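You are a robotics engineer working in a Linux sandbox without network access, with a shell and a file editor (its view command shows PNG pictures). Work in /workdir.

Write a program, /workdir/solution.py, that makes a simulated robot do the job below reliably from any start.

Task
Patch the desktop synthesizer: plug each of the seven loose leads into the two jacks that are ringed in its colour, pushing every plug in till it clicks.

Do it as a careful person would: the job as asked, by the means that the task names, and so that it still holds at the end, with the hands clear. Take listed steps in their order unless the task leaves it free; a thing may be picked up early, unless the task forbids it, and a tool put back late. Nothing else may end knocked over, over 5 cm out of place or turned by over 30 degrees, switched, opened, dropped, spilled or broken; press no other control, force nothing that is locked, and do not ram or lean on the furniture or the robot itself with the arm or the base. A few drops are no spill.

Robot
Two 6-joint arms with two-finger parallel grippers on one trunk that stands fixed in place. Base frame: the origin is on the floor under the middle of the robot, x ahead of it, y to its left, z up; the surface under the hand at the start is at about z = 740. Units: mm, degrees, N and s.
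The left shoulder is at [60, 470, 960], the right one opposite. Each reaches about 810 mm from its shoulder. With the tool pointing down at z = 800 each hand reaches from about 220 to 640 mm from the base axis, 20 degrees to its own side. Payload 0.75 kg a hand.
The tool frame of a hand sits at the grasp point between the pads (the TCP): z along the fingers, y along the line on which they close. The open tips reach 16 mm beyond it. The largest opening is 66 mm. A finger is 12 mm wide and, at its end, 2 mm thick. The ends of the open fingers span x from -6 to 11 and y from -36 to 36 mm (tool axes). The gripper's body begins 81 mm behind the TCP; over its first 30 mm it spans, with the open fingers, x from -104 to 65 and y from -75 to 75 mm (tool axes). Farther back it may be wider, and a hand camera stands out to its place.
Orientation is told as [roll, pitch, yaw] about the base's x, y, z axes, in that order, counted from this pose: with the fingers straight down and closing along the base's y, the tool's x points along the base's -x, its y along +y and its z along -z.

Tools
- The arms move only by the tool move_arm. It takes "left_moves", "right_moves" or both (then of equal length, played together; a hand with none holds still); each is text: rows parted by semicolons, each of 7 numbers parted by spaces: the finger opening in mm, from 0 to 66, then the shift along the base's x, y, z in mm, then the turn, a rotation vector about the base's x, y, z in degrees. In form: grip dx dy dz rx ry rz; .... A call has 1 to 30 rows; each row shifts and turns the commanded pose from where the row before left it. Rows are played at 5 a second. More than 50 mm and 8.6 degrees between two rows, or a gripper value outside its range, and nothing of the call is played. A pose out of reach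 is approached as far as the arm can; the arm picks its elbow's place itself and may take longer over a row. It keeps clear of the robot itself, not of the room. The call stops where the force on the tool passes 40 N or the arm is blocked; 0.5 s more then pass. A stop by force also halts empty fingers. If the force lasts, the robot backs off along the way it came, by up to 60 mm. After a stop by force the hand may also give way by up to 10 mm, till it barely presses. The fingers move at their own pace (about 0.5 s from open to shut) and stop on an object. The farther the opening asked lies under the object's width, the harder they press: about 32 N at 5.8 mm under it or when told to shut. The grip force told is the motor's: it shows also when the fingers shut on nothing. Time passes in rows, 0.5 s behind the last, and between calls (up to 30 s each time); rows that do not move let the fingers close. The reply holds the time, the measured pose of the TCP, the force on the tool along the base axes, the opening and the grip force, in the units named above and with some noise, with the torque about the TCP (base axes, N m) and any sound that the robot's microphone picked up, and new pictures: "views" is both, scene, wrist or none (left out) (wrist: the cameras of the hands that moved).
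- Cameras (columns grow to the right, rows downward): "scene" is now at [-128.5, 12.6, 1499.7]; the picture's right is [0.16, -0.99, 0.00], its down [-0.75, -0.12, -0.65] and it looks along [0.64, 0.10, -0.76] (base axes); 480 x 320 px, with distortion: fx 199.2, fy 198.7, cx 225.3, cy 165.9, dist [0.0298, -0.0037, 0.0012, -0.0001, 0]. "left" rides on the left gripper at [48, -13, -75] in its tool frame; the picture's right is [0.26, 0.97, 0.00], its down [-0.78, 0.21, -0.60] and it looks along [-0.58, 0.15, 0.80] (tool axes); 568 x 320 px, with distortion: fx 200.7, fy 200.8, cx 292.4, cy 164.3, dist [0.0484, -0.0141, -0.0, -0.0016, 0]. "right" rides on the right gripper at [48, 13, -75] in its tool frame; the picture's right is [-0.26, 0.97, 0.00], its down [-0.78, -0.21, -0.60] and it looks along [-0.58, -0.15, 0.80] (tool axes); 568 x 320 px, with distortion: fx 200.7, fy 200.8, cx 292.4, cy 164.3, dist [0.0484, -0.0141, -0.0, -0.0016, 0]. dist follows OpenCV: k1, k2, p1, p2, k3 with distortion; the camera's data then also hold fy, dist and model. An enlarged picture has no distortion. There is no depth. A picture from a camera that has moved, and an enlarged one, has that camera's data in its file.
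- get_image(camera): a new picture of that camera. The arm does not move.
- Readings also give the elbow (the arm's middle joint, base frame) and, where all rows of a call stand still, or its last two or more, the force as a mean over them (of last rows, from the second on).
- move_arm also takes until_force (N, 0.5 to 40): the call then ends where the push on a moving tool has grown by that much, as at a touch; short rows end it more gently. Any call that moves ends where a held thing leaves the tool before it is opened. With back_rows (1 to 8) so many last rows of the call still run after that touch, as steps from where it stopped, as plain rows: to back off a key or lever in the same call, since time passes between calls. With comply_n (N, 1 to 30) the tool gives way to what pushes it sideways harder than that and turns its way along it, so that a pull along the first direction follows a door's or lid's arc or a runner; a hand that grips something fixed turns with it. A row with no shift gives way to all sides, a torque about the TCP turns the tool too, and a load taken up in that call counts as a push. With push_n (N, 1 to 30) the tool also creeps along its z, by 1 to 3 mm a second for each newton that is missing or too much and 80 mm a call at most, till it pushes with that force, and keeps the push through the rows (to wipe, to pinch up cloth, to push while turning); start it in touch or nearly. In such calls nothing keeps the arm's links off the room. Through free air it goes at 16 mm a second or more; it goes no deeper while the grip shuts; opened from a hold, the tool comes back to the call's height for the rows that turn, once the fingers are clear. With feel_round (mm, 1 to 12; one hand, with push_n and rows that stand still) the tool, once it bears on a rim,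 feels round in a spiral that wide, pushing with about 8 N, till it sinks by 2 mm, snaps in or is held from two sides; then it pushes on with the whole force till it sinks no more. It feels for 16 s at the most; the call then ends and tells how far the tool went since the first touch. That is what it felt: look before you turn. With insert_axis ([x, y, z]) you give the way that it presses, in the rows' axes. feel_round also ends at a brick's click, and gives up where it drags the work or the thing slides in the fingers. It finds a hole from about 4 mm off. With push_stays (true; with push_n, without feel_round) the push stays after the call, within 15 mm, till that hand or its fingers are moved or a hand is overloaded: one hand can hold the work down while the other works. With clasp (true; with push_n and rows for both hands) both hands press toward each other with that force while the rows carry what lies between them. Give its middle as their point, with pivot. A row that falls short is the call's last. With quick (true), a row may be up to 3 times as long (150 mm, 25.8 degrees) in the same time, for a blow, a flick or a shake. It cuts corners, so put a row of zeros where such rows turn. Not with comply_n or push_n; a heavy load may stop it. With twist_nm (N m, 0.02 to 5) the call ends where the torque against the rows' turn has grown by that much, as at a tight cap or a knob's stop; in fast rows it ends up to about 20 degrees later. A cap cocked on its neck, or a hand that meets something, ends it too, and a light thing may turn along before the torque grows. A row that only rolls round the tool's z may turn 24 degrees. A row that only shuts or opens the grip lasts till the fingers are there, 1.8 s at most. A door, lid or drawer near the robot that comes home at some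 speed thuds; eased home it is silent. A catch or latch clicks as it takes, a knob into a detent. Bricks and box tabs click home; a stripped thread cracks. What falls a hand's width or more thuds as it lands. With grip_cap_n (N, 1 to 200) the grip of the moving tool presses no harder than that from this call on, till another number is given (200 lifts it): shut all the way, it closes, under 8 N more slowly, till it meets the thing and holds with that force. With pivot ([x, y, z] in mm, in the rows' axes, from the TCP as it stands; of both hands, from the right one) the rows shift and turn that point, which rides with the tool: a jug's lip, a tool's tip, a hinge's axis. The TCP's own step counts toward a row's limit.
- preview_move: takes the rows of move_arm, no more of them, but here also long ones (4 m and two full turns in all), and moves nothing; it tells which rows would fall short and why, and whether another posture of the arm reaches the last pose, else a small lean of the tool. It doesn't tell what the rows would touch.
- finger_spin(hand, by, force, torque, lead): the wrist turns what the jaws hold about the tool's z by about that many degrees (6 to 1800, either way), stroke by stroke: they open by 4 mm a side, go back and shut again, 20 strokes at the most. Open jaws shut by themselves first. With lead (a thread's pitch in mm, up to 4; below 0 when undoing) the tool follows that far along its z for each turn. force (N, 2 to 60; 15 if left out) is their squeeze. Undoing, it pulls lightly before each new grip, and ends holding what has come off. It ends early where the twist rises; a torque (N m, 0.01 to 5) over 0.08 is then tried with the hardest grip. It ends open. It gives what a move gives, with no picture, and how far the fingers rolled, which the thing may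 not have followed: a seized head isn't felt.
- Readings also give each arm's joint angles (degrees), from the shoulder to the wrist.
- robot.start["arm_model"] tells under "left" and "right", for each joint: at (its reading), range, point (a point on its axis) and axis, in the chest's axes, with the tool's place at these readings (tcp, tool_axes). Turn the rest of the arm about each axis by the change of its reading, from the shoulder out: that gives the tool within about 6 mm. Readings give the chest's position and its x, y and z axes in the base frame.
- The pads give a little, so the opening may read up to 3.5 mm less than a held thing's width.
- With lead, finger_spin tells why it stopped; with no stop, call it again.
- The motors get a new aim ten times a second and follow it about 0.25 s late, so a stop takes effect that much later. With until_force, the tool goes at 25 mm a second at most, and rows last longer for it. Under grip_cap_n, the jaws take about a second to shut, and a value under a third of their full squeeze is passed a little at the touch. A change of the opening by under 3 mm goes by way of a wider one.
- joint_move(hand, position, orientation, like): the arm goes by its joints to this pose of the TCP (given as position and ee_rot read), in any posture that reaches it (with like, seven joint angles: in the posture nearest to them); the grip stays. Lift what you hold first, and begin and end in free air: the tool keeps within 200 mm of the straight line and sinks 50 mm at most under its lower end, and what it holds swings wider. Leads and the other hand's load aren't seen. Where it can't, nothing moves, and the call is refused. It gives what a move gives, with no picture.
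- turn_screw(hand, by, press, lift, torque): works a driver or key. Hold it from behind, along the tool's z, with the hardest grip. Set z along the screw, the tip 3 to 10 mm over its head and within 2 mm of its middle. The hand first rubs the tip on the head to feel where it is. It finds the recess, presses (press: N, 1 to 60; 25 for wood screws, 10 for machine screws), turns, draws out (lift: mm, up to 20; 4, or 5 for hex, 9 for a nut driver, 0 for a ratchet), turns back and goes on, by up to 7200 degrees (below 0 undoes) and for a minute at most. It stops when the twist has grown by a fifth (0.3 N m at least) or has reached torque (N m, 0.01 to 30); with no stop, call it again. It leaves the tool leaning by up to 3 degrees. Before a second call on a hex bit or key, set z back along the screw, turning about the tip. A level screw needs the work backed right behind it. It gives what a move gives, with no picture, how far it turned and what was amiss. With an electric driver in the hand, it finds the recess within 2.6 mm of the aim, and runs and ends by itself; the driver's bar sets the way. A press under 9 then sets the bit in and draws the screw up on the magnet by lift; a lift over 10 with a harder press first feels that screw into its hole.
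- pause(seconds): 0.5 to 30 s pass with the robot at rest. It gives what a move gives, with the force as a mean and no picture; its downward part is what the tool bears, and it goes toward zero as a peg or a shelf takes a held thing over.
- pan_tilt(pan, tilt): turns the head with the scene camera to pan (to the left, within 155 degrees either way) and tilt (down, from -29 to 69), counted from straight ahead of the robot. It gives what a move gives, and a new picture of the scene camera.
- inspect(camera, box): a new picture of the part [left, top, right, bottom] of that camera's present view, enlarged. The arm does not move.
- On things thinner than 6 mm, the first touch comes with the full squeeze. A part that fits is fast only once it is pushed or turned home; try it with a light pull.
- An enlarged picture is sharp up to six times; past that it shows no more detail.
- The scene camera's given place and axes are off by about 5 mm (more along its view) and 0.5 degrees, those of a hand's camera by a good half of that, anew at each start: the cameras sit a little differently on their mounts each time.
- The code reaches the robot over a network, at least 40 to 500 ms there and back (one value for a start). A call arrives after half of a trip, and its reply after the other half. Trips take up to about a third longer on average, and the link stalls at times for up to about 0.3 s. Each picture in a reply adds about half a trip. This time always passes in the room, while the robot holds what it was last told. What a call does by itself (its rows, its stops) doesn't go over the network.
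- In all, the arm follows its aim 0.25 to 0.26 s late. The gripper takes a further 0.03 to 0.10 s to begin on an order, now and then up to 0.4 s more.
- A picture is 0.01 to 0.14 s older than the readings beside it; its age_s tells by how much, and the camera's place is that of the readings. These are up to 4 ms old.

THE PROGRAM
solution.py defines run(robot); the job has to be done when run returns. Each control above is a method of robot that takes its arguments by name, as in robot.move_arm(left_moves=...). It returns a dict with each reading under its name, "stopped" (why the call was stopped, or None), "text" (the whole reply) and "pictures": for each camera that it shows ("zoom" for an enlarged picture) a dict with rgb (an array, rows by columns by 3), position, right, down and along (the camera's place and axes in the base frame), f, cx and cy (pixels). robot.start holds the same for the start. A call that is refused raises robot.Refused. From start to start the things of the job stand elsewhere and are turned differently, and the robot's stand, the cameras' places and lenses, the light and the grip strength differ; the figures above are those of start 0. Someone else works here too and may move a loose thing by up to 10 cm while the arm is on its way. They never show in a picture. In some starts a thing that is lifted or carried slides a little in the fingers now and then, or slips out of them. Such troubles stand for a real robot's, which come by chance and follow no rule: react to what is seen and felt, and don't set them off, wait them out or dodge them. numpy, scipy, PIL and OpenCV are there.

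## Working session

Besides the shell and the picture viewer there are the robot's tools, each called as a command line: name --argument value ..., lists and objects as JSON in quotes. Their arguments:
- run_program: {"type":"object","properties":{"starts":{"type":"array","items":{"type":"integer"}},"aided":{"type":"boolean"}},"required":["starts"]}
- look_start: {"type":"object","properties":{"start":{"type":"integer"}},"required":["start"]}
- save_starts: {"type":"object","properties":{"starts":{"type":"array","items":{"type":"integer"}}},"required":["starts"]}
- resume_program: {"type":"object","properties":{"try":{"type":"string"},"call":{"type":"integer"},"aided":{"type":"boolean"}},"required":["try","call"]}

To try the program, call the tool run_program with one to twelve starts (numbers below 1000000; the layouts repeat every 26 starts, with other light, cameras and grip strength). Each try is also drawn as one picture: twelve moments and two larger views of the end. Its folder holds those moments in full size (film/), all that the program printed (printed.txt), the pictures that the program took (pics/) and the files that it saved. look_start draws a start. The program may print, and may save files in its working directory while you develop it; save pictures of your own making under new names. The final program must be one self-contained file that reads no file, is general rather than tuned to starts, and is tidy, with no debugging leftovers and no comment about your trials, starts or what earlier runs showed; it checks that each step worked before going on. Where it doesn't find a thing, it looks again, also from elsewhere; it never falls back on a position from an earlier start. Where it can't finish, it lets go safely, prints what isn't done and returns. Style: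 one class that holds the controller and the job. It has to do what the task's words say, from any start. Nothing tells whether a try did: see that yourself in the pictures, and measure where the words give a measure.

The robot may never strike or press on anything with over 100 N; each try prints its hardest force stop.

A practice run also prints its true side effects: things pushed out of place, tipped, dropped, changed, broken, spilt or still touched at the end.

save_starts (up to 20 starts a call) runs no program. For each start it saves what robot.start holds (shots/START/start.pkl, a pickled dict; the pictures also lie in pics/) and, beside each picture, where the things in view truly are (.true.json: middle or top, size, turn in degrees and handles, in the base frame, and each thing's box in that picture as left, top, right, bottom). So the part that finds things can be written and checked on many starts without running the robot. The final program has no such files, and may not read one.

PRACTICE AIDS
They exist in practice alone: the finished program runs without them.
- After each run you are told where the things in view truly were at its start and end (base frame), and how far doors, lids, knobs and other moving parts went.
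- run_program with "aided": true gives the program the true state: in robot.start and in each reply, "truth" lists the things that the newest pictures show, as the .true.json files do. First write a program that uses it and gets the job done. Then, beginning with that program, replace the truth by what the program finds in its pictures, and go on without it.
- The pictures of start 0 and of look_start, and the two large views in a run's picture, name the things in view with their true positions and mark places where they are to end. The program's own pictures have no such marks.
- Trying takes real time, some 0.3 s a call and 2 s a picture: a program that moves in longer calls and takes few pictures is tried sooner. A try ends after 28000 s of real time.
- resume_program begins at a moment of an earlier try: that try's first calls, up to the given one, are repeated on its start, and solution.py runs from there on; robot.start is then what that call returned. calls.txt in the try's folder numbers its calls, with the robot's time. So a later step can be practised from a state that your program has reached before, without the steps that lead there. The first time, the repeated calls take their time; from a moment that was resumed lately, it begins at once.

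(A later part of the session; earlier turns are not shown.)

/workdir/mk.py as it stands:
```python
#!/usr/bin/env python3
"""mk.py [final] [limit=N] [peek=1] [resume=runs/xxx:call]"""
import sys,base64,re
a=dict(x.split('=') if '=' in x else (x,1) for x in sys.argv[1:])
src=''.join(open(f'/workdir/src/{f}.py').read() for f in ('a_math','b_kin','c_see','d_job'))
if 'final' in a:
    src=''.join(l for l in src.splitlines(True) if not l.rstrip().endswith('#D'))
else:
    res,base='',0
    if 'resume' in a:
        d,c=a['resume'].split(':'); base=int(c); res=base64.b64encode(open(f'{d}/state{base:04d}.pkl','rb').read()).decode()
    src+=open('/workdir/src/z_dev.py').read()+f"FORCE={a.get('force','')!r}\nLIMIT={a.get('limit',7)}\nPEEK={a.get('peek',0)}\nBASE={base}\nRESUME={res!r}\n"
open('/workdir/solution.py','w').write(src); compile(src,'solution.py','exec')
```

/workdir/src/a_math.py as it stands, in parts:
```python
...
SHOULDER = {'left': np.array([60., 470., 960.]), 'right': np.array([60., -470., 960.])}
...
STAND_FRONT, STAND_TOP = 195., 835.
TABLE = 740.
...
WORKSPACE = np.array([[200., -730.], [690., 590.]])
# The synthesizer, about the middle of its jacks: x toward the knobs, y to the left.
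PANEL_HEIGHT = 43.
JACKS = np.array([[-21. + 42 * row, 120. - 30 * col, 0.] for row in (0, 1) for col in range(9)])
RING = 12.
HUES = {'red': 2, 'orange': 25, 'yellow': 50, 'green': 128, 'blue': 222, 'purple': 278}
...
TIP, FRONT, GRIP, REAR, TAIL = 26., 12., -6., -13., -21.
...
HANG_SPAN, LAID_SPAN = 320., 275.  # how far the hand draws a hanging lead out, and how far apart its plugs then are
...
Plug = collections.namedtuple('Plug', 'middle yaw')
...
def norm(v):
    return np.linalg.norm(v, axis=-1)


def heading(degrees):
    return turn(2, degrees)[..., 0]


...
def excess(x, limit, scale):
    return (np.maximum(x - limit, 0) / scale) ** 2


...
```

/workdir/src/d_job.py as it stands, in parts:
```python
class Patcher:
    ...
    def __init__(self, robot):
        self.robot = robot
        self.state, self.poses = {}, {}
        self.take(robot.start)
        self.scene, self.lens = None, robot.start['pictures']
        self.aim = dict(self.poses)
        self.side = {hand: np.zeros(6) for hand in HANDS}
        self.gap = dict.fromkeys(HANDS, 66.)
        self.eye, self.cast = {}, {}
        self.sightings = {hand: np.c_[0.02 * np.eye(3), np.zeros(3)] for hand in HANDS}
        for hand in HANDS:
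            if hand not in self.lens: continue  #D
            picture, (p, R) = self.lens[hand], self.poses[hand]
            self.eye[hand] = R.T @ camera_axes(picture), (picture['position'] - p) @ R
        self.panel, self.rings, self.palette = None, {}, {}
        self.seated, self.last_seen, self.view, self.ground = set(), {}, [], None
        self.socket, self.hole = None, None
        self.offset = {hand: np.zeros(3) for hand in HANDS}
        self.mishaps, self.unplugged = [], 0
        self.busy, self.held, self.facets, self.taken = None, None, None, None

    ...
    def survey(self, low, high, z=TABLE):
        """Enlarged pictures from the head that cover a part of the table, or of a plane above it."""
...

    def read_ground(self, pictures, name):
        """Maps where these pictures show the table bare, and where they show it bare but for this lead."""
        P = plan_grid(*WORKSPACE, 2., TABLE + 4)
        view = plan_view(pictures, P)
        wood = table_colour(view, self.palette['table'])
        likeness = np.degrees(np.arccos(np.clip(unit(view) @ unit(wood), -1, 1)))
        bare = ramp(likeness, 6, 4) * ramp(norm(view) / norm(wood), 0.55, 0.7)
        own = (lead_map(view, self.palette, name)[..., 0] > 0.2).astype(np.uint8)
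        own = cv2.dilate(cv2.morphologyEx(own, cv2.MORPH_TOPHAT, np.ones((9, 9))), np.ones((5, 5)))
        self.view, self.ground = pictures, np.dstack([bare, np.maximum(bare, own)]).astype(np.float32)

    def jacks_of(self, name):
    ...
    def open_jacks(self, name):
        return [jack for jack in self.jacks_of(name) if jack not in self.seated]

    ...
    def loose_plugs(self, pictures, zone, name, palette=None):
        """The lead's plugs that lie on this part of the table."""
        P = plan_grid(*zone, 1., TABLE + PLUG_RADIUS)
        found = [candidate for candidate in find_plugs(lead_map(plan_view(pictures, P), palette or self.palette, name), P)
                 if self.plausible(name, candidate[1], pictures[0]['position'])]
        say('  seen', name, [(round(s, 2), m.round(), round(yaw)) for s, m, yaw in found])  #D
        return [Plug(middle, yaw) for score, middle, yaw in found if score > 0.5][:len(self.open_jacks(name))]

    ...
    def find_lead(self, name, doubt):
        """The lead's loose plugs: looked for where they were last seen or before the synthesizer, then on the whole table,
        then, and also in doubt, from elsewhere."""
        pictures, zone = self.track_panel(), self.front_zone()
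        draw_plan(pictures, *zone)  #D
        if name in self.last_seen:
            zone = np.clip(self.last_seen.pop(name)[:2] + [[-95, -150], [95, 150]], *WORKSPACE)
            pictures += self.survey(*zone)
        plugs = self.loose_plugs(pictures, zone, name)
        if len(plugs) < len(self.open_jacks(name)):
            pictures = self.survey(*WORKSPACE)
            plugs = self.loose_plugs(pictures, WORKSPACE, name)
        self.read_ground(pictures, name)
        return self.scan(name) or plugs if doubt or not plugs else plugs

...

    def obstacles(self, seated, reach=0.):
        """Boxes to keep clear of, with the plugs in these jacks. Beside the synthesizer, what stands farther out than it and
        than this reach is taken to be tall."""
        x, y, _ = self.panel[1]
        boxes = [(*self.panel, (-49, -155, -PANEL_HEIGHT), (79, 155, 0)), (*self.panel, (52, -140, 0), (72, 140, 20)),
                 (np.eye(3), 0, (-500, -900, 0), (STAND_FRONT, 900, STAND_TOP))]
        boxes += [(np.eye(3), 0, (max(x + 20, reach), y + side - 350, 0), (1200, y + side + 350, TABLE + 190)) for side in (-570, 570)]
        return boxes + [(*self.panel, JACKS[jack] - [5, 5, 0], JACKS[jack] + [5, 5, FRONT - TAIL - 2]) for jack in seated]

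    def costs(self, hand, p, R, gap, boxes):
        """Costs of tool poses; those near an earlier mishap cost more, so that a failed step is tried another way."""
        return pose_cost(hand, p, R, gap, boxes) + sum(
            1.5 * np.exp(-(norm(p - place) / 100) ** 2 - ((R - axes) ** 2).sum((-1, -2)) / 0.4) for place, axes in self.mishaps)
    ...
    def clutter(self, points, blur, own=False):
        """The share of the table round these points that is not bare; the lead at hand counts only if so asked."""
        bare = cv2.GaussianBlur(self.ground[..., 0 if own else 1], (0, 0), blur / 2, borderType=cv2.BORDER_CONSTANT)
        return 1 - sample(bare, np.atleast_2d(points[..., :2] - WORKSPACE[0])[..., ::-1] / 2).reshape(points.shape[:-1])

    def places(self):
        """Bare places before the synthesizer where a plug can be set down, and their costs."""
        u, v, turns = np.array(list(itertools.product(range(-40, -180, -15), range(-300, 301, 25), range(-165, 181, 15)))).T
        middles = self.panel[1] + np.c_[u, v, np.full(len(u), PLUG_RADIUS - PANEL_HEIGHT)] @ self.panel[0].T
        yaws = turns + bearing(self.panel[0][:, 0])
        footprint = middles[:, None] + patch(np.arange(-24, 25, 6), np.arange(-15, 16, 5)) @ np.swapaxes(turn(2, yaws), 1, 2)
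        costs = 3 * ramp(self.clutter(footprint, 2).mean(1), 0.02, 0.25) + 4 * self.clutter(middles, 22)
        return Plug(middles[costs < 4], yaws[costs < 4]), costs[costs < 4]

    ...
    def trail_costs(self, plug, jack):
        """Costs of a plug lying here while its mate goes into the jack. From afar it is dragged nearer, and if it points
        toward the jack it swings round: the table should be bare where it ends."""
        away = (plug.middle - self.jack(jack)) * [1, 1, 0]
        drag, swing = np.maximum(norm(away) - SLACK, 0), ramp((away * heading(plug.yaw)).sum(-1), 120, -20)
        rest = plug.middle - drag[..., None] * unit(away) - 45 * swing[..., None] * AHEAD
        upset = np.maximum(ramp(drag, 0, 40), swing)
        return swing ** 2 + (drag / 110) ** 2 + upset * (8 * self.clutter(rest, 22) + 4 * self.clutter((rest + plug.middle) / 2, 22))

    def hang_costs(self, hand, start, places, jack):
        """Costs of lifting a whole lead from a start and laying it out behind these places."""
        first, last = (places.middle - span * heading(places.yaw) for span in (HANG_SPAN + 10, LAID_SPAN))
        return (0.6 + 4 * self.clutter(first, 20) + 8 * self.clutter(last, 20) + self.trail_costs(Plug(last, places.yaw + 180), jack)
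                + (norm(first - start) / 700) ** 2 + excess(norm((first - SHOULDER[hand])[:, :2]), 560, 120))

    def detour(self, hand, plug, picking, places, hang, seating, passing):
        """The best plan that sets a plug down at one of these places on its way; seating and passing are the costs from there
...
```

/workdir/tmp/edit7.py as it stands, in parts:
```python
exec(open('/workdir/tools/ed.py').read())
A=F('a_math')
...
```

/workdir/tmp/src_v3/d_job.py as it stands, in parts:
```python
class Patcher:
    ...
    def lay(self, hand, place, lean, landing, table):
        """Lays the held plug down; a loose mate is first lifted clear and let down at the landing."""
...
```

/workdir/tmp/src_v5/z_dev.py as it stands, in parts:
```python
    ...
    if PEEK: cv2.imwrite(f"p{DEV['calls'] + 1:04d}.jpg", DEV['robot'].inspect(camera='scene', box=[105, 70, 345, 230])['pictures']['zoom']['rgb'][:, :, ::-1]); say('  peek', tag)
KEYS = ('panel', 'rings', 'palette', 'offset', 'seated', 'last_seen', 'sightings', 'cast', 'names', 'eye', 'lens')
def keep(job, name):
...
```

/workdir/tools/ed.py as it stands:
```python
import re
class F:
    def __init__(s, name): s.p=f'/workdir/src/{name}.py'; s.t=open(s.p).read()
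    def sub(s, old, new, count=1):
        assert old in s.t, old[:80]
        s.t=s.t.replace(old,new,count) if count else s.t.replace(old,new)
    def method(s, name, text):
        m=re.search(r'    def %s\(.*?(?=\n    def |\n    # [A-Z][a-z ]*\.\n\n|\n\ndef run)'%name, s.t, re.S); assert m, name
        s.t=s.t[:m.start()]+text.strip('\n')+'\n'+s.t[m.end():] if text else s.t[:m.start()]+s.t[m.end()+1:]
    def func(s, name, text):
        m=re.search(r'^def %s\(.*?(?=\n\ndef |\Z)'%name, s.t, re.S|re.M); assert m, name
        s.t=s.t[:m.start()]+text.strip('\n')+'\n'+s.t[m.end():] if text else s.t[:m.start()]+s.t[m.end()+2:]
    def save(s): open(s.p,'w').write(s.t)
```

View /workdir/tmp/a.png

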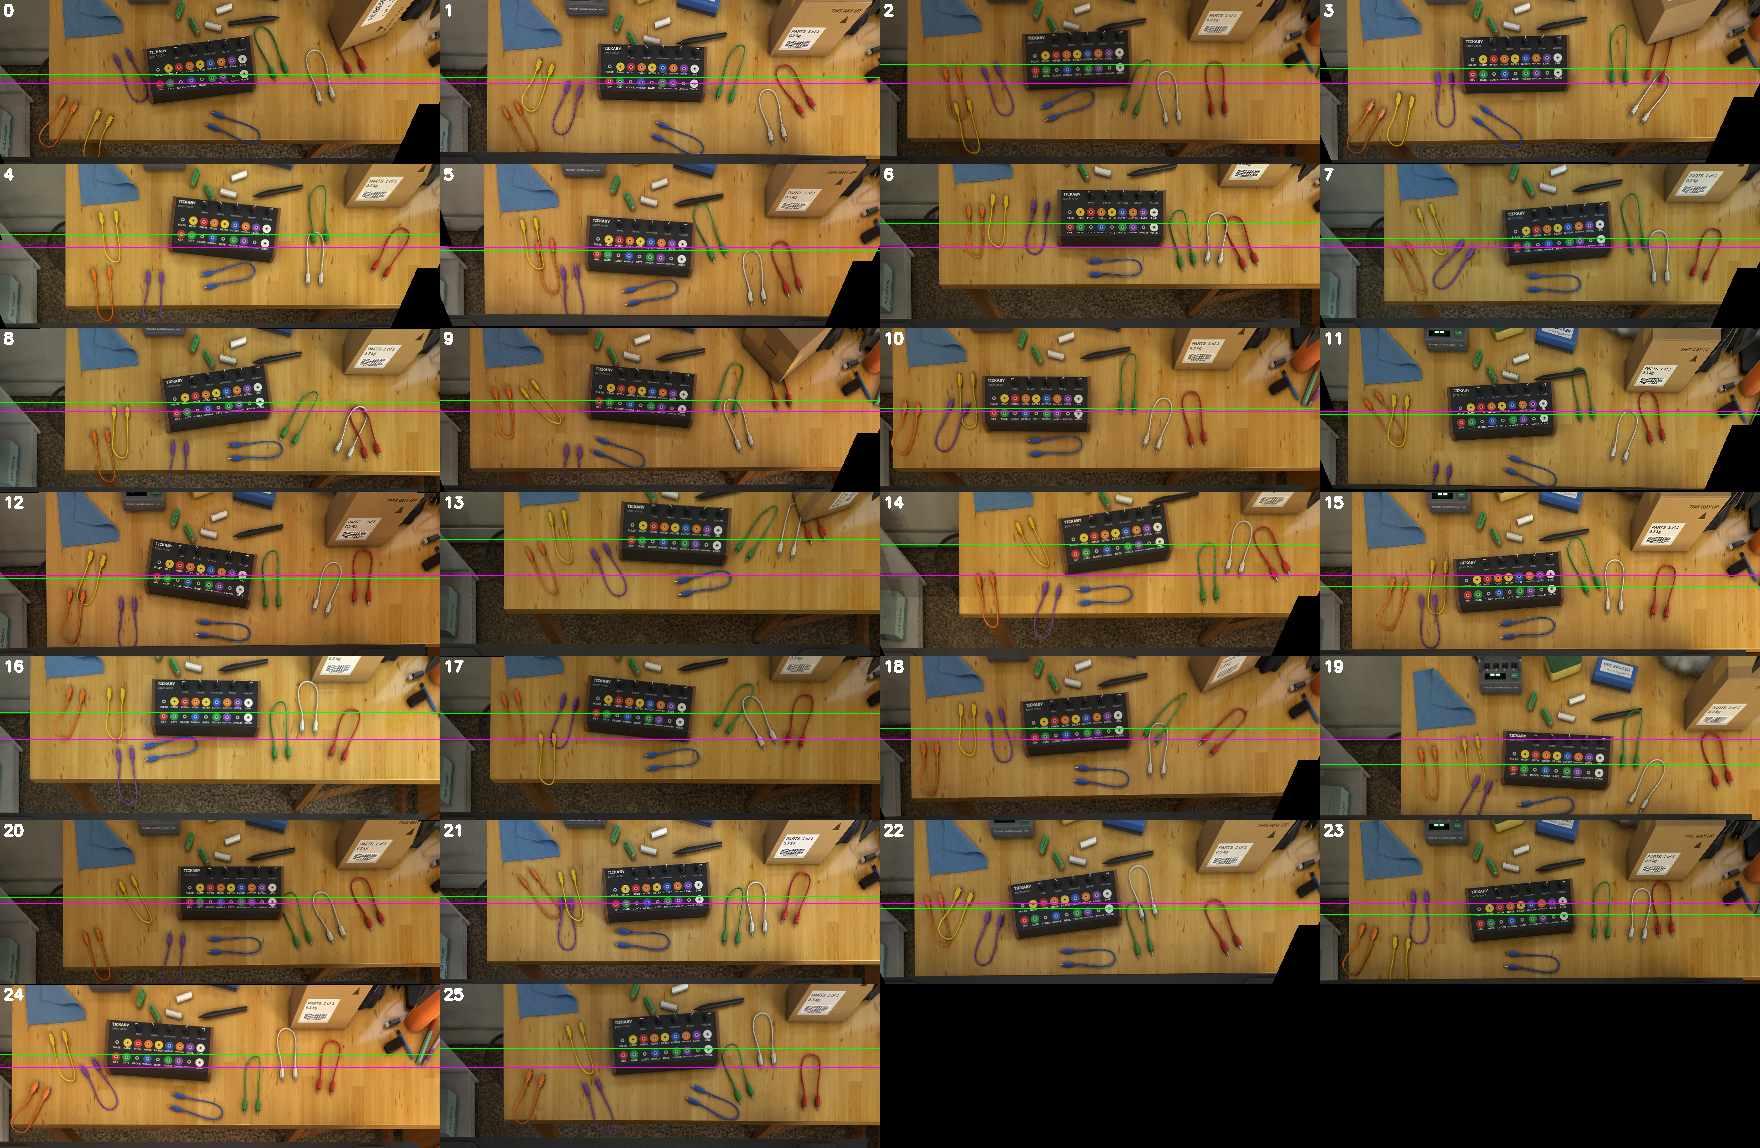

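```bash
cd /workdir && cat > tmp/edit8.py <<'EOF'
exec(open('/workdir/tools/ed.py').read())
D=F('d_job')
D.method('obstacles','''
    def obstacles(self, seated, reach=0.):
        """Boxes to keep clear of, with the plugs in these jacks. Beside the synthesizer, what stands farther out than it,
        than the plugs lay and than this reach is taken to be tall."""
        x, y, _ = self.panel[1]
        boxes = [(*self.panel, (-49, -155, -PANEL_HEIGHT), (79, 155, 0)), (*self.panel, (52, -140, 0), (72, 140, 20)),
                 (np.eye(3), 0, (-500, -900, 0), (STAND_FRONT, 900, STAND_TOP))]
        for side in (-570, 570):
            free = max([x] + [middle[0] for middle in self.first_seen.values() if (middle[1] - y) * side > 0]) + 20
            boxes.append((np.eye(3), 0, (max(free, reach), y + side - 350, 0), (1200, y + side + 350, TABLE + 190)))
        return boxes + [(*self.panel, JACKS[jack] - [5, 5, 0], JACKS[jack] + [5, 5, FRONT - TAIL - 2]) for jack in seated]
''')
D.sub("self.seated, self.last_seen, self.view, self.ground = set(), {}, [], None","self.seated, self.first_seen, self.view, self.ground = set(), {}, [], None")
D.sub("""        if name in self.last_seen:
            zone = np.clip(self.last_seen.pop(name)[:2] + [[-95, -150], [95, 150]], *WORKSPACE)
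            pictures += self.survey(*zone)
        plugs = self.loose_plugs(pictures, zone, name)
""","""        if name in self.first_seen and len(self.open_jacks(name)) == 2:
            pictures += self.survey(*np.clip(self.first_seen[name][:2] + [[-95, -150], [95, 150]], *WORKSPACE))
            zone = WORKSPACE
        plugs = self.loose_plugs(pictures, zone, name)
""")
D.sub("last_seen","first_seen",0)
D.sub("looked for where they were last seen or before the synthesizer","looked for round the synthesizer and where they lay at first")
D.sub("range(-40, -180, -15), range(-300, 301, 25)","range(20, -180, -15), range(-325, 326, 25)")
D.sub('"""Bare places before the synthesizer where','"""Bare places before and beside the synthesizer where')
D.save()
Z=F('z_dev'); Z.sub("'last_seen'","'first_seen'"); Z.save()
EOF
python3 tmp/edit8.py && ./mk.py && grep -n "def find_lead" -A18 src/d_job.py && time python3 tools/t_plan.py 19 7 | sed 's/  */ /g; s/\. / /g' | cut -c1-200
```

```text
291:    def find_lead(self, name, doubt):
292-        """The lead's loose plugs: looked for round the synthesizer and where they lay at first, then on the whole table,
293-        then, and also in doubt, from elsewhere."""
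294-        pictures, zone = self.track_panel(), self.front_zone()
295-        draw_plan(pictures, *zone)  #D
296-        if name in self.first_seen and len(self.open_jacks(name)) == 2:
297-            pictures += self.survey(*np.clip(self.first_seen[name][:2] + [[-95, -150], [95, 150]], *WORKSPACE))
298-            zone = WORKSPACE
299-        plugs = self.loose_plugs(pictures, zone, name)
300-        if len(plugs) < len(self.open_jacks(name)):
301-            pictures = self.survey(*WORKSPACE)
302-            plugs = self.loose_plugs(pictures, WORKSPACE, name)
303-        self.read_ground(pictures, name)
304-        return self.scan(name) or plugs if doubt or not plugs else plugs
305-
306-    def spot_mate(self, name, point):
307-        """Where the plug that hangs from the held one shows, level with the point where it is expected."""
308-        P = plan_grid(point - 115, point + 115, 1., point[2])
309-        now, before = (lead_map(plan_view(pictures, P), self.palette, name)[..., 0]
===== 19 [ 346 -116.] ['blue', 'orange', 'purple', 'yellow', 'white', 'red', 'green']
blue 1
 PLAN 6.7 left (246,-29)@100 [ 0 180 12 0.] jack 3 via (277,188)@147 [ 0 180 0 0.] HANG | pick 2.1 reach 0.0 travel 0.0 lay 0.0 turn 0.0 bare 0.1 move 2.8 pass 2.6 seat 1.1
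 PLAN 2.3 left (507,38)@-33 [ 40 180 0 -24.] jack 14 | pick 1.7 trail 0.0 seat [0.6 2.1]
orange 2
 PLAN 2.8 left (396,284)@10 [ 40 180 0 0.] jack 12 | pick 0.0 trail 2.5 seat [0.3 0.4]
 PLAN 8.8 left (390,122)@84 [ 15 180 0 -12.] jack None via (378,108)@27 [ 15 180 0 0.] | pick 1.2 reach 0.0 travel 0.0 lay 0.0 turn 1.2 bare 1.9 move 2.3 pass 2.9 seat 4.8
 PLAN 1.2 right (378,108)@27 [ 35 180 0 0.] jack 15 | pick 0.8 trail 0.0 seat [0.2 0.4]
purple 2
 PLAN 10.0 right (315,119)@-20 [15 0 12 24.] jack None via (237,-286)@132 [15 0 12 0.] HANG | pick 3.0 reach 0.0 travel 1.1 lay 0.4 turn 1.9 bare 1.0 move 3.1 pass 1.7 seat 0.2
 PLAN 1.2 right (237,-286)@132 [ 40 180 0 0.] jack 16 | pick 0.0 trail 1.0 seat [0.2 0.5]
 PLAN 4.9 right (405,-413)@-78 [ 15 180 12 0.] jack 6 via (323,-365)@-63 [ 15 180 0 0.] | pick 0.6 reach 0.0 travel 0.0 lay 0.0 turn 0.8 bare 1.6 move 0.5 pass 3.3 seat 1.0
yellow 2
 PLAN 0.3 left (430,156)@10 [ 40 180 0 0.] jack 10 | pick 0.0 trail 0.1 seat [0.2 0.4]
 PLAN 3.6 left (436,116)@10 [ 35 180 0 0.] jack None via (364,133)@42 [ 35 180 0 0.] | pick 0.0 reach 0.0 travel 0.0 lay 0.0 turn 0.0 bare 0.0 move 0.6 pass 2.5 seat 6.7
 PLAN 1.8 right (364,133)@42 [ 40 180 0 0.] jack 13 | pick 0.8 trail 0.0 seat [0.9 1.3]
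white 2
 PLAN 2.6 right (245,-386)@150 [ 40 180 0 -24.] jack 17 | pick 0.7 trail 1.7 seat [0.2 0.4]
 PLAN 2.6 right (264,-349)@150 [ 35 180 -12 -24.] jack 8 | pick 1.3 trail 0.0 seat [1 1.3]
red 2
 PLAN 23.0 right (315,-598)@-160 [ 0 0 12 12.] jack None via (252,-286)@132 [ 0 0 12 0.] HANG | pick 2.7 reach 0.0 travel 1.9 lay 3.5 turn 10.4 bare 0.3 move 11.3 pass 4.0 seat 1.4
 PLAN 5.9 right (436,-491)@-48 [ 40 180 0 0.] jack 0 | pick 0.6 trail 4.3 seat [1 1.1]
 PLAN 37.7 right (276,-198)@-105 [ 0 0 12 -24.] jack None via (255,64)@-153 [0 0 0 0.] | pick 30.9 reach 0.0 travel 0.0 lay 0.4 turn inf bare 0.1 move 2.9 pass 2.7 seat 1.4
 PLAN 1.4 left (255,64)@-153 [ 40 180 0 12.] jack 11 | pick 0.2 trail 0.0 seat [1.2 1.7]
green 2
 PLAN 11.5 right (376,-320)@-180 [ 15 180 12 0.] jack 5 via (281,-313)@102 [ 15 180 0 0.] HANG | pick 3.4 reach 0.1 travel 0.1 lay 0.2 turn 0.2 bare 0.2 move 5.8 pass 2.9 seat 1.4
 PLAN 4.2 right (330,-355)@-88 [ 35 180 12 24.] jack 1 | pick 3.0 trail 0.0 seat [1 1.1]
===== 7 [ 448 -120.] ['blue', 'orange', 'purple', 'yellow', 'white', 'red', 'green']
blue 2
 PLAN 0.4 right (314,-53)@90 [ 40 180 0 0.] jack 14 | pick 0.1 trail 0.2 seat [0.2 0.3]
 PLAN 1.6 right (355,-53)@90 [ 40 180 0 -12.] jack 3 | pick 0.7 trail 0.0 seat [1 1.1]
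orange 2
 PLAN 2.4 left (420,355)@29 [ 40 180 0 0.] jack 12 via (305,-156)@-100 [ 40 180 0 0.] HANG | pick 0.0 reach 0.0 travel 0.6 lay 0.1 turn 0.1 bare 0.6 move 0.8 pass 1.8 seat 0.3
 PLAN 1.6 right (366,96)@119 [ 15 180 -12 0.] jack 15 via (337,22)@94 [ 15 180 0 0.] | pick 0.4 reach 0.0 travel 0.0 lay 0.0 turn 0.0 bare 0.1 move 0.5 pass 1.7 seat 0.1
purple 2
 PLAN 6.1 left (446,170)@-32 [ 35 180 12 12.] jack 6 | pick 0.6 trail 3.3 seat [2.4 2.3]
 PLAN 68.4 left (426,28)@92 [-35 0 12 0.] jack None via (342,-53)@94 [-35 0 0 0.] | pick 65.5 reach 0.0 travel 0.0 lay 0.1 turn inf bare 0.2 move 0.5 pass 1.6 seat inf
 PLAN 0.4 right (342,-53)@94 [ 40 180 0 -12.] jack 16 | pick 0.3 trail 0.0 seat [0.1 0.3]
yellow 2
 PLAN 1.0 left (542,289)@20 [ 40 180 0 0.] jack 10 | pick 0.0 trail 0.7 seat [0.3 0.4]
 PLAN 4.1 left (528,171)@72 [ 15 180 -12 0.] jack None via (418,128)@50 [ 15 180 0 0.] | pick 0.2 reach 0.0 travel 0.0 lay 0.0 turn 0.0 bare 0.0 move 0.9 pass 2.5 seat 7.1
 PLAN 1.0 right (418,128)@50 [ 40 180 0 0.] jack 13 | pick 0.2 trail 0.0 seat [0.9 1.2]
white 2
 PLAN 2.9 right (350,-413)@-180 [-15 180 12 0.] jack 17 via (334,-330)@124 [-15 180 0 0.] | pick 1.6 reach 0.0 travel 0.1 lay 0.0 turn 0.0 bare 0.0 move 0.6 pass 1.6 seat 0.1
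 PLAN 2.6 right (371,-419)@-121 [ 0 180 0 0.] jack 8 via (368,-377)@-86 [ 0 180 0 0.] | pick 0.5 reach 0.0 travel 0.0 lay 0.0 turn 0.0 bare 0.0 move 0.5 pass 2.5 seat 0.9
red 2
 PLAN 4.1 right (355,-570)@160 [ 0 180 -12 -12.] jack 11 via (337,22)@94 [ 0 180 0 0.] HANG | pick 1.0 reach 0.0 travel 0.8 lay 0.0 turn 0.0 bare 0.1 move 0.9 pass 2.9 seat 1.4
 PLAN 1.5 right (358,-252)@-86 [ 35 180 12 0.] jack 0 | pick 0.4 trail 0.0 seat [1.1 1.2]
green 2
 PLAN 4.5 right (451,-384)@-170 [-15 0 12 0.] jack None via (326,-29)@94 [-15 0 0 0.] HANG | pick 0.3 reach 0.0 travel 0.4 lay 0.0 turn 0.4 bare 0.2 move 0.6 pass 2.7 seat 1.2
 PLAN 1.3 right (347,-303)@-86 [ 40 180 0 0.] jack 5 | pick 0.1 trail 0.0 seat [1.2 1.4]
 PLAN 2.0 right (326,-29)@94 [ 40 180 0 0.] jack 1 | pick 1.0 trail 0.0 seat [1 1.1]
real	1m28.613s
user	1m23.529s
sys	0m5.486s
```

```bash
cd /workdir && cat > tmp/edit9.py <<'EOF'
exec(open('/workdir/tools/ed.py').read())
D=F('d_job')
D.sub("""        self.view, self.ground = pictures, np.dstack([bare, np.maximum(bare, own)]).astype(np.float32)
""","""        Q = (P - self.panel[1]) @ self.panel[0]
        free = ((Q < CASE[0]) | (Q > CASE[1])).any(-1, keepdims=True)
        self.view, self.ground = pictures, (np.dstack([bare, np.maximum(bare, own)]) * free).astype(np.float32)
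""")
D.sub("(*self.panel, (-49, -155, -PANEL_HEIGHT), (79, 155, 0))","(*self.panel, *CASE)")
D.sub("upset * (8 * self.clutter(rest, 22)","upset * (10 * self.clutter(rest, 22)")
D.method('hang_costs','''
    def hang_costs(self, hand, start, places, jack):
        """Costs of lifting a whole lead from a start and laying it out behind these places."""
        track = places.middle - np.array([HANG_SPAN + 10, LAID_SPAN, 210, 140, 70])[:, None, None] * heading(places.yaw)
        return (0.6 + [4, 8, 2, 2, 2] @ self.clutter(track, 20) + self.trail_costs(Plug(track[1], places.yaw + 180), jack)
                + (norm(track[0] - start) / 700) ** 2 + excess(norm((track[0] - SHOULDER[hand])[:, :2]), 560, 120))
''')
D.save()
A=F('a_math')
A.sub("PANEL_HEIGHT = 43.\n","PANEL_HEIGHT = 43.\nCASE = np.array([[-49., -155., -PANEL_HEIGHT], [79., 155., 0.]])\n")
A.save()
EOF
python3 tmp/edit9.py && ./mk.py && python3 tools/t_plan.py 19 | sed 's/  */ /g; s/\. / /g' | cut -c1-200 | head -12; ./mk.py force=blue,white peek=1; rm -rf tmp/src_v6; cp -r src tmp/src_v6
```

```text
===== 19 [ 346 -116.] ['blue', 'orange', 'purple', 'yellow', 'white', 'red', 'green']
blue 1
 PLAN 7.4 left (246,-29)@100 [ 0 180 12 0.] jack 3 via (277,188)@147 [ 0 180 0 0.] HANG | pick 2.1 reach 0.0 travel 0.0 lay 0.0 turn 0.0 bare 0.1 move 3.5 pass 2.6 seat 1.1
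 PLAN 2.3 left (507,38)@-33 [ 40 180 0 -24.] jack 14 | pick 1.7 trail 0.0 seat [0.6 2.1]
orange 2
 PLAN 3.1 left (396,284)@10 [ 40 180 0 0.] jack 12 | pick 0.0 trail 2.7 seat [0.3 0.4]
 PLAN 8.8 left (390,122)@84 [ 15 180 0 -12.] jack None via (378,108)@27 [ 15 180 0 0.] | pick 1.2 reach 0.0 travel 0.0 lay 0.0 turn 1.2 bare 1.9 move 2.3 pass 2.9 seat 4.8
 PLAN 1.2 right (378,108)@27 [ 35 180 0 0.] jack 15 | pick 0.8 trail 0.0 seat [0.2 0.4]
purple 2
 PLAN 10.8 right (315,119)@-20 [15 0 12 24.] jack None via (237,-286)@132 [15 0 12 0.] HANG | pick 3.0 reach 0.0 travel 1.1 lay 0.4 turn 1.9 bare 1.0 move 3.9 pass 1.7 seat 0.2
 PLAN 1.3 right (237,-286)@132 [ 40 180 0 0.] jack 16 | pick 0.0 trail 1.1 seat [0.2 0.5]
 PLAN 4.9 right (405,-413)@-78 [ 15 180 12 0.] jack 6 via (323,-365)@-63 [ 15 180 0 0.] | pick 0.6 reach 0.0 travel 0.0 lay 0.0 turn 0.8 bare 1.6 move 0.5 pass 3.3 seat 1.0
```

```bash
cd /workdir && cat > tmp/edit10.py <<'EOF'
exec(open('/workdir/tools/ed.py').read())
D=F('d_job')
D.sub("""        Q = (P - self.panel[1]) @ self.panel[0]
        free = ((Q < CASE[0]) | (Q > CASE[1])).any(-1, keepdims=True)
        self.view, self.ground = pictures, (np.dstack([bare, np.maximum(bare, own)]) * free).astype(np.float32)
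""","""        u, v, _ = np.moveaxis((P - self.panel[1]) @ self.panel[0], -1, 0)
        usable = (u < CASE[0, 0]) | (abs(v) > CASE[1, 1]) & (P[..., 0] < np.where(v > 0, self.extent(1), self.extent(-1)) + 55)
        self.view, self.ground = pictures, np.dstack([bare * usable, np.maximum(bare, own) * usable]).astype(np.float32)
""")
D.sub('''"""Maps where these pictures show the table bare, and where they show it bare but for this lead."""''',
      '''"""Maps where these pictures show the table bare before and beside the synthesizer, with this lead and without it."""''')
D.sub("""    def read_ground(""",'''    def extent(self, side):
        """How far out the synthesizer's jacks stand, or the plugs on this side of them lay."""
        x, y, _ = self.panel[1]
        return max([x] + [middle[0] for middle in self.first_seen.values() if (middle[1] - y) * side > 0])

    def read_ground(''')
D.method('obstacles','''
    def obstacles(self, seated, reach=0.):
        """Boxes to keep clear of, with the plugs in these jacks. Beside the synthesizer, what stands farther out than it,
        than the plugs lay and than this reach is taken to be tall."""
        y = self.panel[1][1]
        boxes = [(*self.panel, *CASE), (*self.panel, (52, -140, 0), (72, 140, 20)),
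                 (np.eye(3), 0, (-500, -900, 0), (STAND_FRONT, 900, STAND_TOP))]
        boxes += [(np.eye(3), 0, (max(self.extent(side) + 20, reach), y + side - 350, 0), (1200, y + side + 350, TABLE + 190))
                  for side in (-570, 570)]
        return boxes + [(*self.panel, JACKS[jack] - [5, 5, 0], JACKS[jack] + [5, 5, FRONT - TAIL - 2]) for jack in seated]
''')
D.save()
EOF
python3 tmp/edit10.py && ./mk.py && python3 tools/t_plan.py 19 | sed 's/  */ /g; s/\. / /g' | cut -c1-200; ./mk.py force=blue,white peek=1; rm -rf tmp/src_v6; cp -r src tmp/src_v6
```

```text
===== 19 [ 346 -116.] ['blue', 'orange', 'purple', 'yellow', 'white', 'red', 'green']
blue 1
 PLAN 11.8 right (246,-29)@100 [ 0 180 12 0.] jack 14 via (296,-314)@87 [ 0 180 0 0.] HANG | pick 2.3 reach 0.0 travel 0.0 lay 0.0 turn 0.3 bare 0.2 move 8.3 pass 1.7 seat 0.1
 PLAN 6.8 right (326,-353)@-101 [ 25 180 0 12.] jack 3 via (267,-287)@117 [ 25 180 0 0.] | pick 1.4 reach 0.0 travel 0.2 lay 0.2 turn 0.2 bare 0.3 move 3.3 pass 2.5 seat 0.9
orange 2
 PLAN 3.1 left (396,284)@10 [ 40 180 0 0.] jack 12 | pick 0.0 trail 2.7 seat [0.3 0.4]
 PLAN 8.8 left (390,122)@84 [ 15 180 0 -12.] jack None via (378,108)@27 [ 15 180 0 0.] | pick 1.2 reach 0.0 travel 0.0 lay 0.0 turn 1.2 bare 1.9 move 2.3 pass 2.9 seat 4.8
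 PLAN 1.2 right (378,108)@27 [ 35 180 0 0.] jack 15 | pick 0.8 trail 0.0 seat [0.2 0.4]
purple 2
 PLAN 10.9 right (298,83)@-20 [ 0 0 12 -24.] jack None via (296,-314)@87 [0 0 0 0.] HANG | pick 2.5 reach 0.0 travel 0.9 lay 0.0 turn 0.9 bare 0.2 move 5.8 pass 1.7 seat 0.2
 PLAN 3.0 right (281,-588)@-93 [ 40 180 0 -12.] jack 16 | pick 0.3 trail 2.5 seat [0.2 0.5]
 PLAN 1.0 right (296,-314)@87 [ 40 180 0 0.] jack 6 | pick 0.0 trail 0.0 seat [1 1.3]
yellow 2
 PLAN 0.3 left (436,116)@10 [ 40 180 0 0.] jack 10 | pick 0.0 trail 0.1 seat [0.2 0.4]
 PLAN 3.6 left (430,156)@10 [ 35 180 0 0.] jack None via (364,133)@42 [ 35 180 0 0.] | pick 0.0 reach 0.0 travel 0.0 lay 0.0 turn 0.0 bare 0.0 move 0.6 pass 2.5 seat 6.7
 PLAN 1.8 right (364,133)@42 [ 40 180 0 0.] jack 13 | pick 0.8 trail 0.0 seat [0.9 1.3]
white 2
 PLAN 2.8 right (245,-386)@150 [ 40 180 0 -24.] jack 17 | pick 0.7 trail 1.9 seat [0.2 0.4]
 PLAN 2.6 right (264,-349)@150 [ 35 180 -12 -24.] jack 8 | pick 1.3 trail 0.0 seat [1 1.3]
red 2
 PLAN 37.0 right (315,-598)@-160 [15 0 12 24.] jack None via (274,138)@87 [15 0 0 0.] HANG | pick 9.2 reach 0.0 travel 1.0 lay 15.6 turn 25.4 bare 0.0 move 3.1 pass 8.2 seat 1.0
 PLAN 3.6 left (274,138)@87 [ 15 180 12 0.] jack 0 via (258,114)@177 [ 15 180 0 0.] | pick 0.2 reach 0.0 travel 0.2 lay 0.0 turn 0.0 bare 0.1 move 1.6 pass 2.5 seat 1.0
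 PLAN 20.7 left (260,-137)@-93 [ 15 0 -12 24.] jack None via (257,89)@-168 [15 0 0 0.] | pick 14.7 reach 0.0 travel 0.4 lay 0.0 turn 0.0 bare 0.1 move 2.2 pass 2.7 seat 1.2
 PLAN 1.4 left (257,89)@-168 [ 40 180 0 0.] jack 11 | pick 0.2 trail 0.0 seat [1.2 1.7]
green 2
 PLAN 12.0 right (376,-320)@-180 [ 15 180 12 0.] jack 5 via (281,-313)@102 [ 15 180 0 0.] HANG | pick 3.4 reach 0.1 travel 0.1 lay 0.2 turn 0.2 bare 0.2 move 6.2 pass 2.9 seat 1.4
 PLAN 4.2 right (330,-355)@-88 [ 35 180 12 24.] jack 1 | pick 3.0 trail 0.0 seat [1 1.1]
```

run_program --starts '[104,123,109,117]'

```text
start 104: the program ran to its end; ended at 1379 s after 1075 calls; force stops 3, the hardest at 46 N; side effects: none; picture: runs/032_start104/film.png
truly, at the start (base frame, mm): red jack plug middle [489.0, -483.0, 745.0], turned -162.0 degrees; yellow bay lead middle [266.0, 320.0, 727.0]; yellow jack plug middle [347.0, 301.0, 745.0], turned -32.0 degrees; yellow jack plug middle [330.0, 264.0, 745.0], turned 157.0 degrees; green bay lead middle [554.0, -202.0, 743.0]; green jack plug middle [482.0, -256.0, 745.0], turned -172.0 degrees; green jack plug middle [466.0, -219.0, 745.0], turned -166.0 degrees; blue bay lead middle [296.0, -128.0, 744.0]; blue jack plug middle [310.0, -40.0, 745.0], turned 30.0 degrees; blue jack plug middle [347.0, -54.0, 745.0], turned 44.0 degrees; purple bay lead middle [440.0, 190.0, 743.0]; purple jack plug middle [510.0, 245.0, 745.0], turned 2.0 degrees; purple jack plug middle [527.0, 209.0, 745.0], turned 14.0 degrees; orange bay lead middle [300.0, 429.0, 749.0]; orange jack plug middle [386.0, 405.0, 745.0], turned -62.0 degrees; orange jack plug middle [367.0, 370.0, 745.0], turned -74.0 degrees
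truly, at the end (base frame, mm): red bay lead middle [431.0, 101.0, 810.0]; yellow bay lead middle [452.0, 44.0, 811.0]; yellow jack plug middle [468.0, -1.0, 792.0], turned 171.0 degrees; yellow jack plug middle [457.0, 88.0, 792.0], turned 14.0 degrees; green bay lead middle [417.0, 8.0, 812.0]; green jack plug middle [415.0, 82.0, 792.0], turned 103.0 degrees; green jack plug middle [431.0, -37.0, 792.0], turned 20.0 degrees; blue bay lead middle [451.0, -6.0, 806.0]; blue jack plug middle [423.0, 23.0, 792.0], turned 35.0 degrees; purple bay lead middle [434.0, -81.0, 802.0]; purple jack plug middle [434.0, -66.0, 792.0], turned -63.0 degrees; purple jack plug middle [480.0, -91.0, 792.0], turned -88.0 degrees; orange bay lead middle [479.0, -32.0, 807.0]; orange jack plug middle [476.0, -61.0, 794.0], turned 37.0 degrees; orange jack plug middle [465.0, 28.0, 792.0], turned -101.0 degrees; white bay lead middle [466.0, -126.0, 811.0]
blue lead: stopped in row 3 (right hand): the force on the tool passed its limit at 46 N (the readings are fro
white lead: the hand is held back
red lead: stopped in row 3 (left hand): the force on the tool passed its limit at 42 N (the readings are from 
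All seven leads are plugged in.
1075 == end t=1377.9 real=5161 seated=[0, 1, 3, 5, 6, 8, 10, 11, 12, 13, 14, 15, 16, 17]

start 123: the program ran to its end; ended at 1126 s after 830 calls; force stops 10, the hardest at 53 N; side effects: none; picture: runs/032_start123/film.png
truly, at the start (base frame, mm): red bay lead middle [402.0, -575.0, 744.0]; red jack plug middle [324.0, -620.0, 745.0], turned 160.0 degrees; red jack plug middle [312.0, -581.0, 745.0], turned 173.0 degrees; yellow bay lead middle [349.0, 127.0, 743.0]; yellow jack plug middle [433.0, 160.0, 745.0], turned -10.0 degrees; yellow jack plug middle [439.0, 120.0, 745.0], turned -6.0 degrees; green bay lead middle [458.0, -333.0, 750.0]; green jack plug middle [370.0, -349.0, 745.0], turned 151.0 degrees; green jack plug middle [372.0, -309.0, 745.0], turned 155.0 degrees; blue bay lead middle [243.0, -109.0, 744.0]; blue jack plug middle [250.0, -19.0, 745.0], turned 74.0 degrees; purple bay lead middle [233.0, 140.0, 743.0]; purple jack plug middle [321.0, 123.0, 745.0], turned -46.0 degrees; purple jack plug middle [305.0, 86.0, 745.0], turned -34.0 degrees; orange bay lead middle [318.0, 258.0, 751.0]; orange jack plug middle [402.0, 288.0, 745.0], turned -19.0 degrees
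truly, at the end (base frame, mm): red bay lead middle [353.0, 1.0, 811.0]; yellow bay lead middle [362.0, -40.0, 831.0]; yellow jack plug middle [371.0, -112.0, 792.0], turned 41.0 degrees; yellow jack plug middle [375.0, -23.0, 792.0], turned -53.0 degrees; green bay lead middle [328.0, -84.0, 833.0]; blue bay lead middle [352.0, -116.0, 809.0]; purple bay lead middle [334.0, -201.0, 809.0]; purple jack plug middle [367.0, -202.0, 792.0], turned 46.0 degrees; purple jack plug middle [326.0, -171.0, 792.0], turned 53.0 degrees; orange bay lead middle [356.0, -123.0, 809.0]; orange jack plug middle [372.0, -83.0, 792.0], turned -54.0 degrees; orange jack plug middle [368.0, -172.0, 792.0], turned -179.0 degrees; white bay lead middle [354.0, -220.0, 808.0]; white jack plug middle [365.0, -232.0, 794.0], turned -13.0 degrees; white jack plug middle [323.0, -230.0, 792.0], turned -65.0 degrees; taped cardboard box middle [515.0, -578.0, 817.0], turned -90.0 degrees
All seven leads are plugged in.
 830 == end t=1125.5 real=4348 seated=[0, 1, 3, 5, 6, 8, 10, 11, 12, 13, 14, 15, 16, 17]

start 109: the program ran to its end; ended at 1249 s after 980 calls; force stops 0; side effects: none; picture: runs/032_start109/film.png
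truly, at the start (base frame, mm): red bay lead middle [388.0, -447.0, 744.0]; red jack plug middle [312.0, -495.0, 745.0], turned 162.0 degrees; red jack plug middle [299.0, -457.0, 745.0], turned 176.0 degrees; yellow bay lead middle [404.0, 297.0, 751.0]; yellow jack plug middle [486.0, 332.0, 745.0], turned -22.0 degrees; yellow jack plug middle [492.0, 293.0, 745.0], turned -41.0 degrees; green bay lead middle [485.0, -210.0, 750.0]; green jack plug middle [415.0, -266.0, 745.0], turned 173.0 degrees; green jack plug middle [398.0, -230.0, 745.0], turned 174.0 degrees; blue bay lead middle [296.0, -73.0, 744.0]; blue jack plug middle [256.0, 7.0, 745.0], turned 66.0 degrees; blue jack plug middle [295.0, 17.0, 745.0], turned 79.0 degrees; purple bay lead middle [263.0, 182.0, 743.0]; purple jack plug middle [347.0, 213.0, 745.0], turned -6.0 degrees; purple jack plug middle [353.0, 174.0, 745.0], turned 4.0 degrees; orange bay lead middle [338.0, 253.0, 748.0]
truly, at the end (base frame, mm): red bay lead middle [404.0, 99.0, 821.0]; red jack plug middle [415.0, 45.0, 792.0], turned 14.0 degrees; red jack plug middle [376.0, 106.0, 792.0], turned -59.0 degrees; yellow bay lead middle [402.0, 23.0, 807.0]; yellow jack plug middle [413.0, -15.0, 792.0], turned 46.0 degrees; yellow jack plug middle [416.0, 74.0, 792.0], turned 32.0 degrees; green bay lead middle [369.0, 28.0, 806.0]; green jack plug middle [375.0, 76.0, 792.0], turned 150.0 degrees; green jack plug middle [370.0, -44.0, 792.0], turned 72.0 degrees; blue bay lead middle [405.0, -17.0, 801.0]; purple bay lead middle [363.0, -91.0, 800.0]; purple jack plug middle [369.0, -74.0, 792.0], turned -62.0 degrees; purple jack plug middle [409.0, -105.0, 792.0], turned -7.0 degrees; orange bay lead middle [420.0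, -25.0, 822.0]; orange jack plug middle [411.0, -75.0, 792.0], turned 50.0 degrees; orange jack plug middle [414.0, 14.0, 794.0], turned -34.0 degrees
All seven leads are plugged in.
 980 == end t=1247.4 real=4378 seated=[0, 1, 3, 5, 6, 8, 10, 11, 12, 13, 14, 15, 16, 17]

start 117: the program ran to its end; ended at 1453 s after 1173 calls; force stops 2, the hardest at 40 N; side effects: voice orange a on the floor; voice orange b on the floor; parcel was pushed out of place; picture: runs/032_start117/film.png
truly, at the start (base frame, mm): red jack plug middle [533.0, -503.0, 745.0], turned -165.0 degrees; yellow bay lead middle [507.0, 222.0, 750.0]; yellow jack plug middle [589.0, 258.0, 745.0], turned -22.0 degrees; yellow jack plug middle [596.0, 219.0, 745.0], turned -21.0 degrees; green bay lead middle [564.0, -361.0, 750.0]; green jack plug middle [480.0, -329.0, 745.0], turned 113.0 degrees; green jack plug middle [503.0, -296.0, 745.0], turned 116.0 degrees; blue bay lead middle [406.0, -219.0, 744.0]; blue jack plug middle [367.0, -138.0, 745.0], turned 65.0 degrees; blue jack plug middle [406.0, -129.0, 745.0], turned 79.0 degrees; purple bay lead middle [415.0, 73.0, 743.0]; purple jack plug middle [483.0, 130.0, 745.0], turned 4.0 degrees; purple jack plug middle [502.0, 95.0, 745.0], turned 16.0 degrees; orange bay lead middle [413.0, 270.0, 751.0]; orange jack plug middle [485.0, 322.0, 745.0], turned -4.0 degrees; orange jack plug middle [501.0, 286.0, 745.0], turned -2.0 degrees
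truly, at the end (base frame, mm): red bay lead middle [511.0, -42.0, 813.0]; red jack plug middle [531.0, -42.0, 792.0], turned 78.0 degrees; yellow bay lead middle [544.0, -49.0, 804.0]; yellow jack plug middle [532.0, -12.0, 792.0], turned -30.0 degrees; yellow jack plug middle [528.0, -102.0, 792.0], turned -111.0 degrees; green bay lead middle [488.0, -66.0, 809.0]; green jack plug middle [485.0, -131.0, 792.0], turned 13.0 degrees; blue bay lead middle [494.0, -106.0, 804.0]; blue jack plug middle [488.0, -71.0, 792.0], turned -170.0 degrees; blue jack plug middle [527.0, -132.0, 792.0], turned 101.0 degrees; purple bay lead middle [506.0, -179.0, 811.0]; purple jack plug middle [525.0, -192.0, 792.0], turned -56.0 degrees; purple jack plug middle [484.0, -161.0, 792.0], turned -59.0 degrees; orange bay lead middle [254.0, -99.0, 6.0]; white bay lead middle [486.0, -224.0, 805.0]; white jack plug middle [482.0, -220.0, 792.0], turned 104.0 degrees
orange lead: the hand is held back
orange lead: no loose plug is to be seen
orange lead: no loose plug is to be seen
orange lead: the plug is not where it was seen
orange lead: the plug is not where it was seen
orange lead: the plug is not where it was seen
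orange lead: the plug is not where it was seen
orange lead: the plug is not where it was seen
orange lead: the plug is not where it was seen
Not fully plugged in: orange
1173 == end t=1451.5 real=4733 seated=[0, 1, 3, 5, 6, 8, 10, 11, 13, 14, 16, 17]
```

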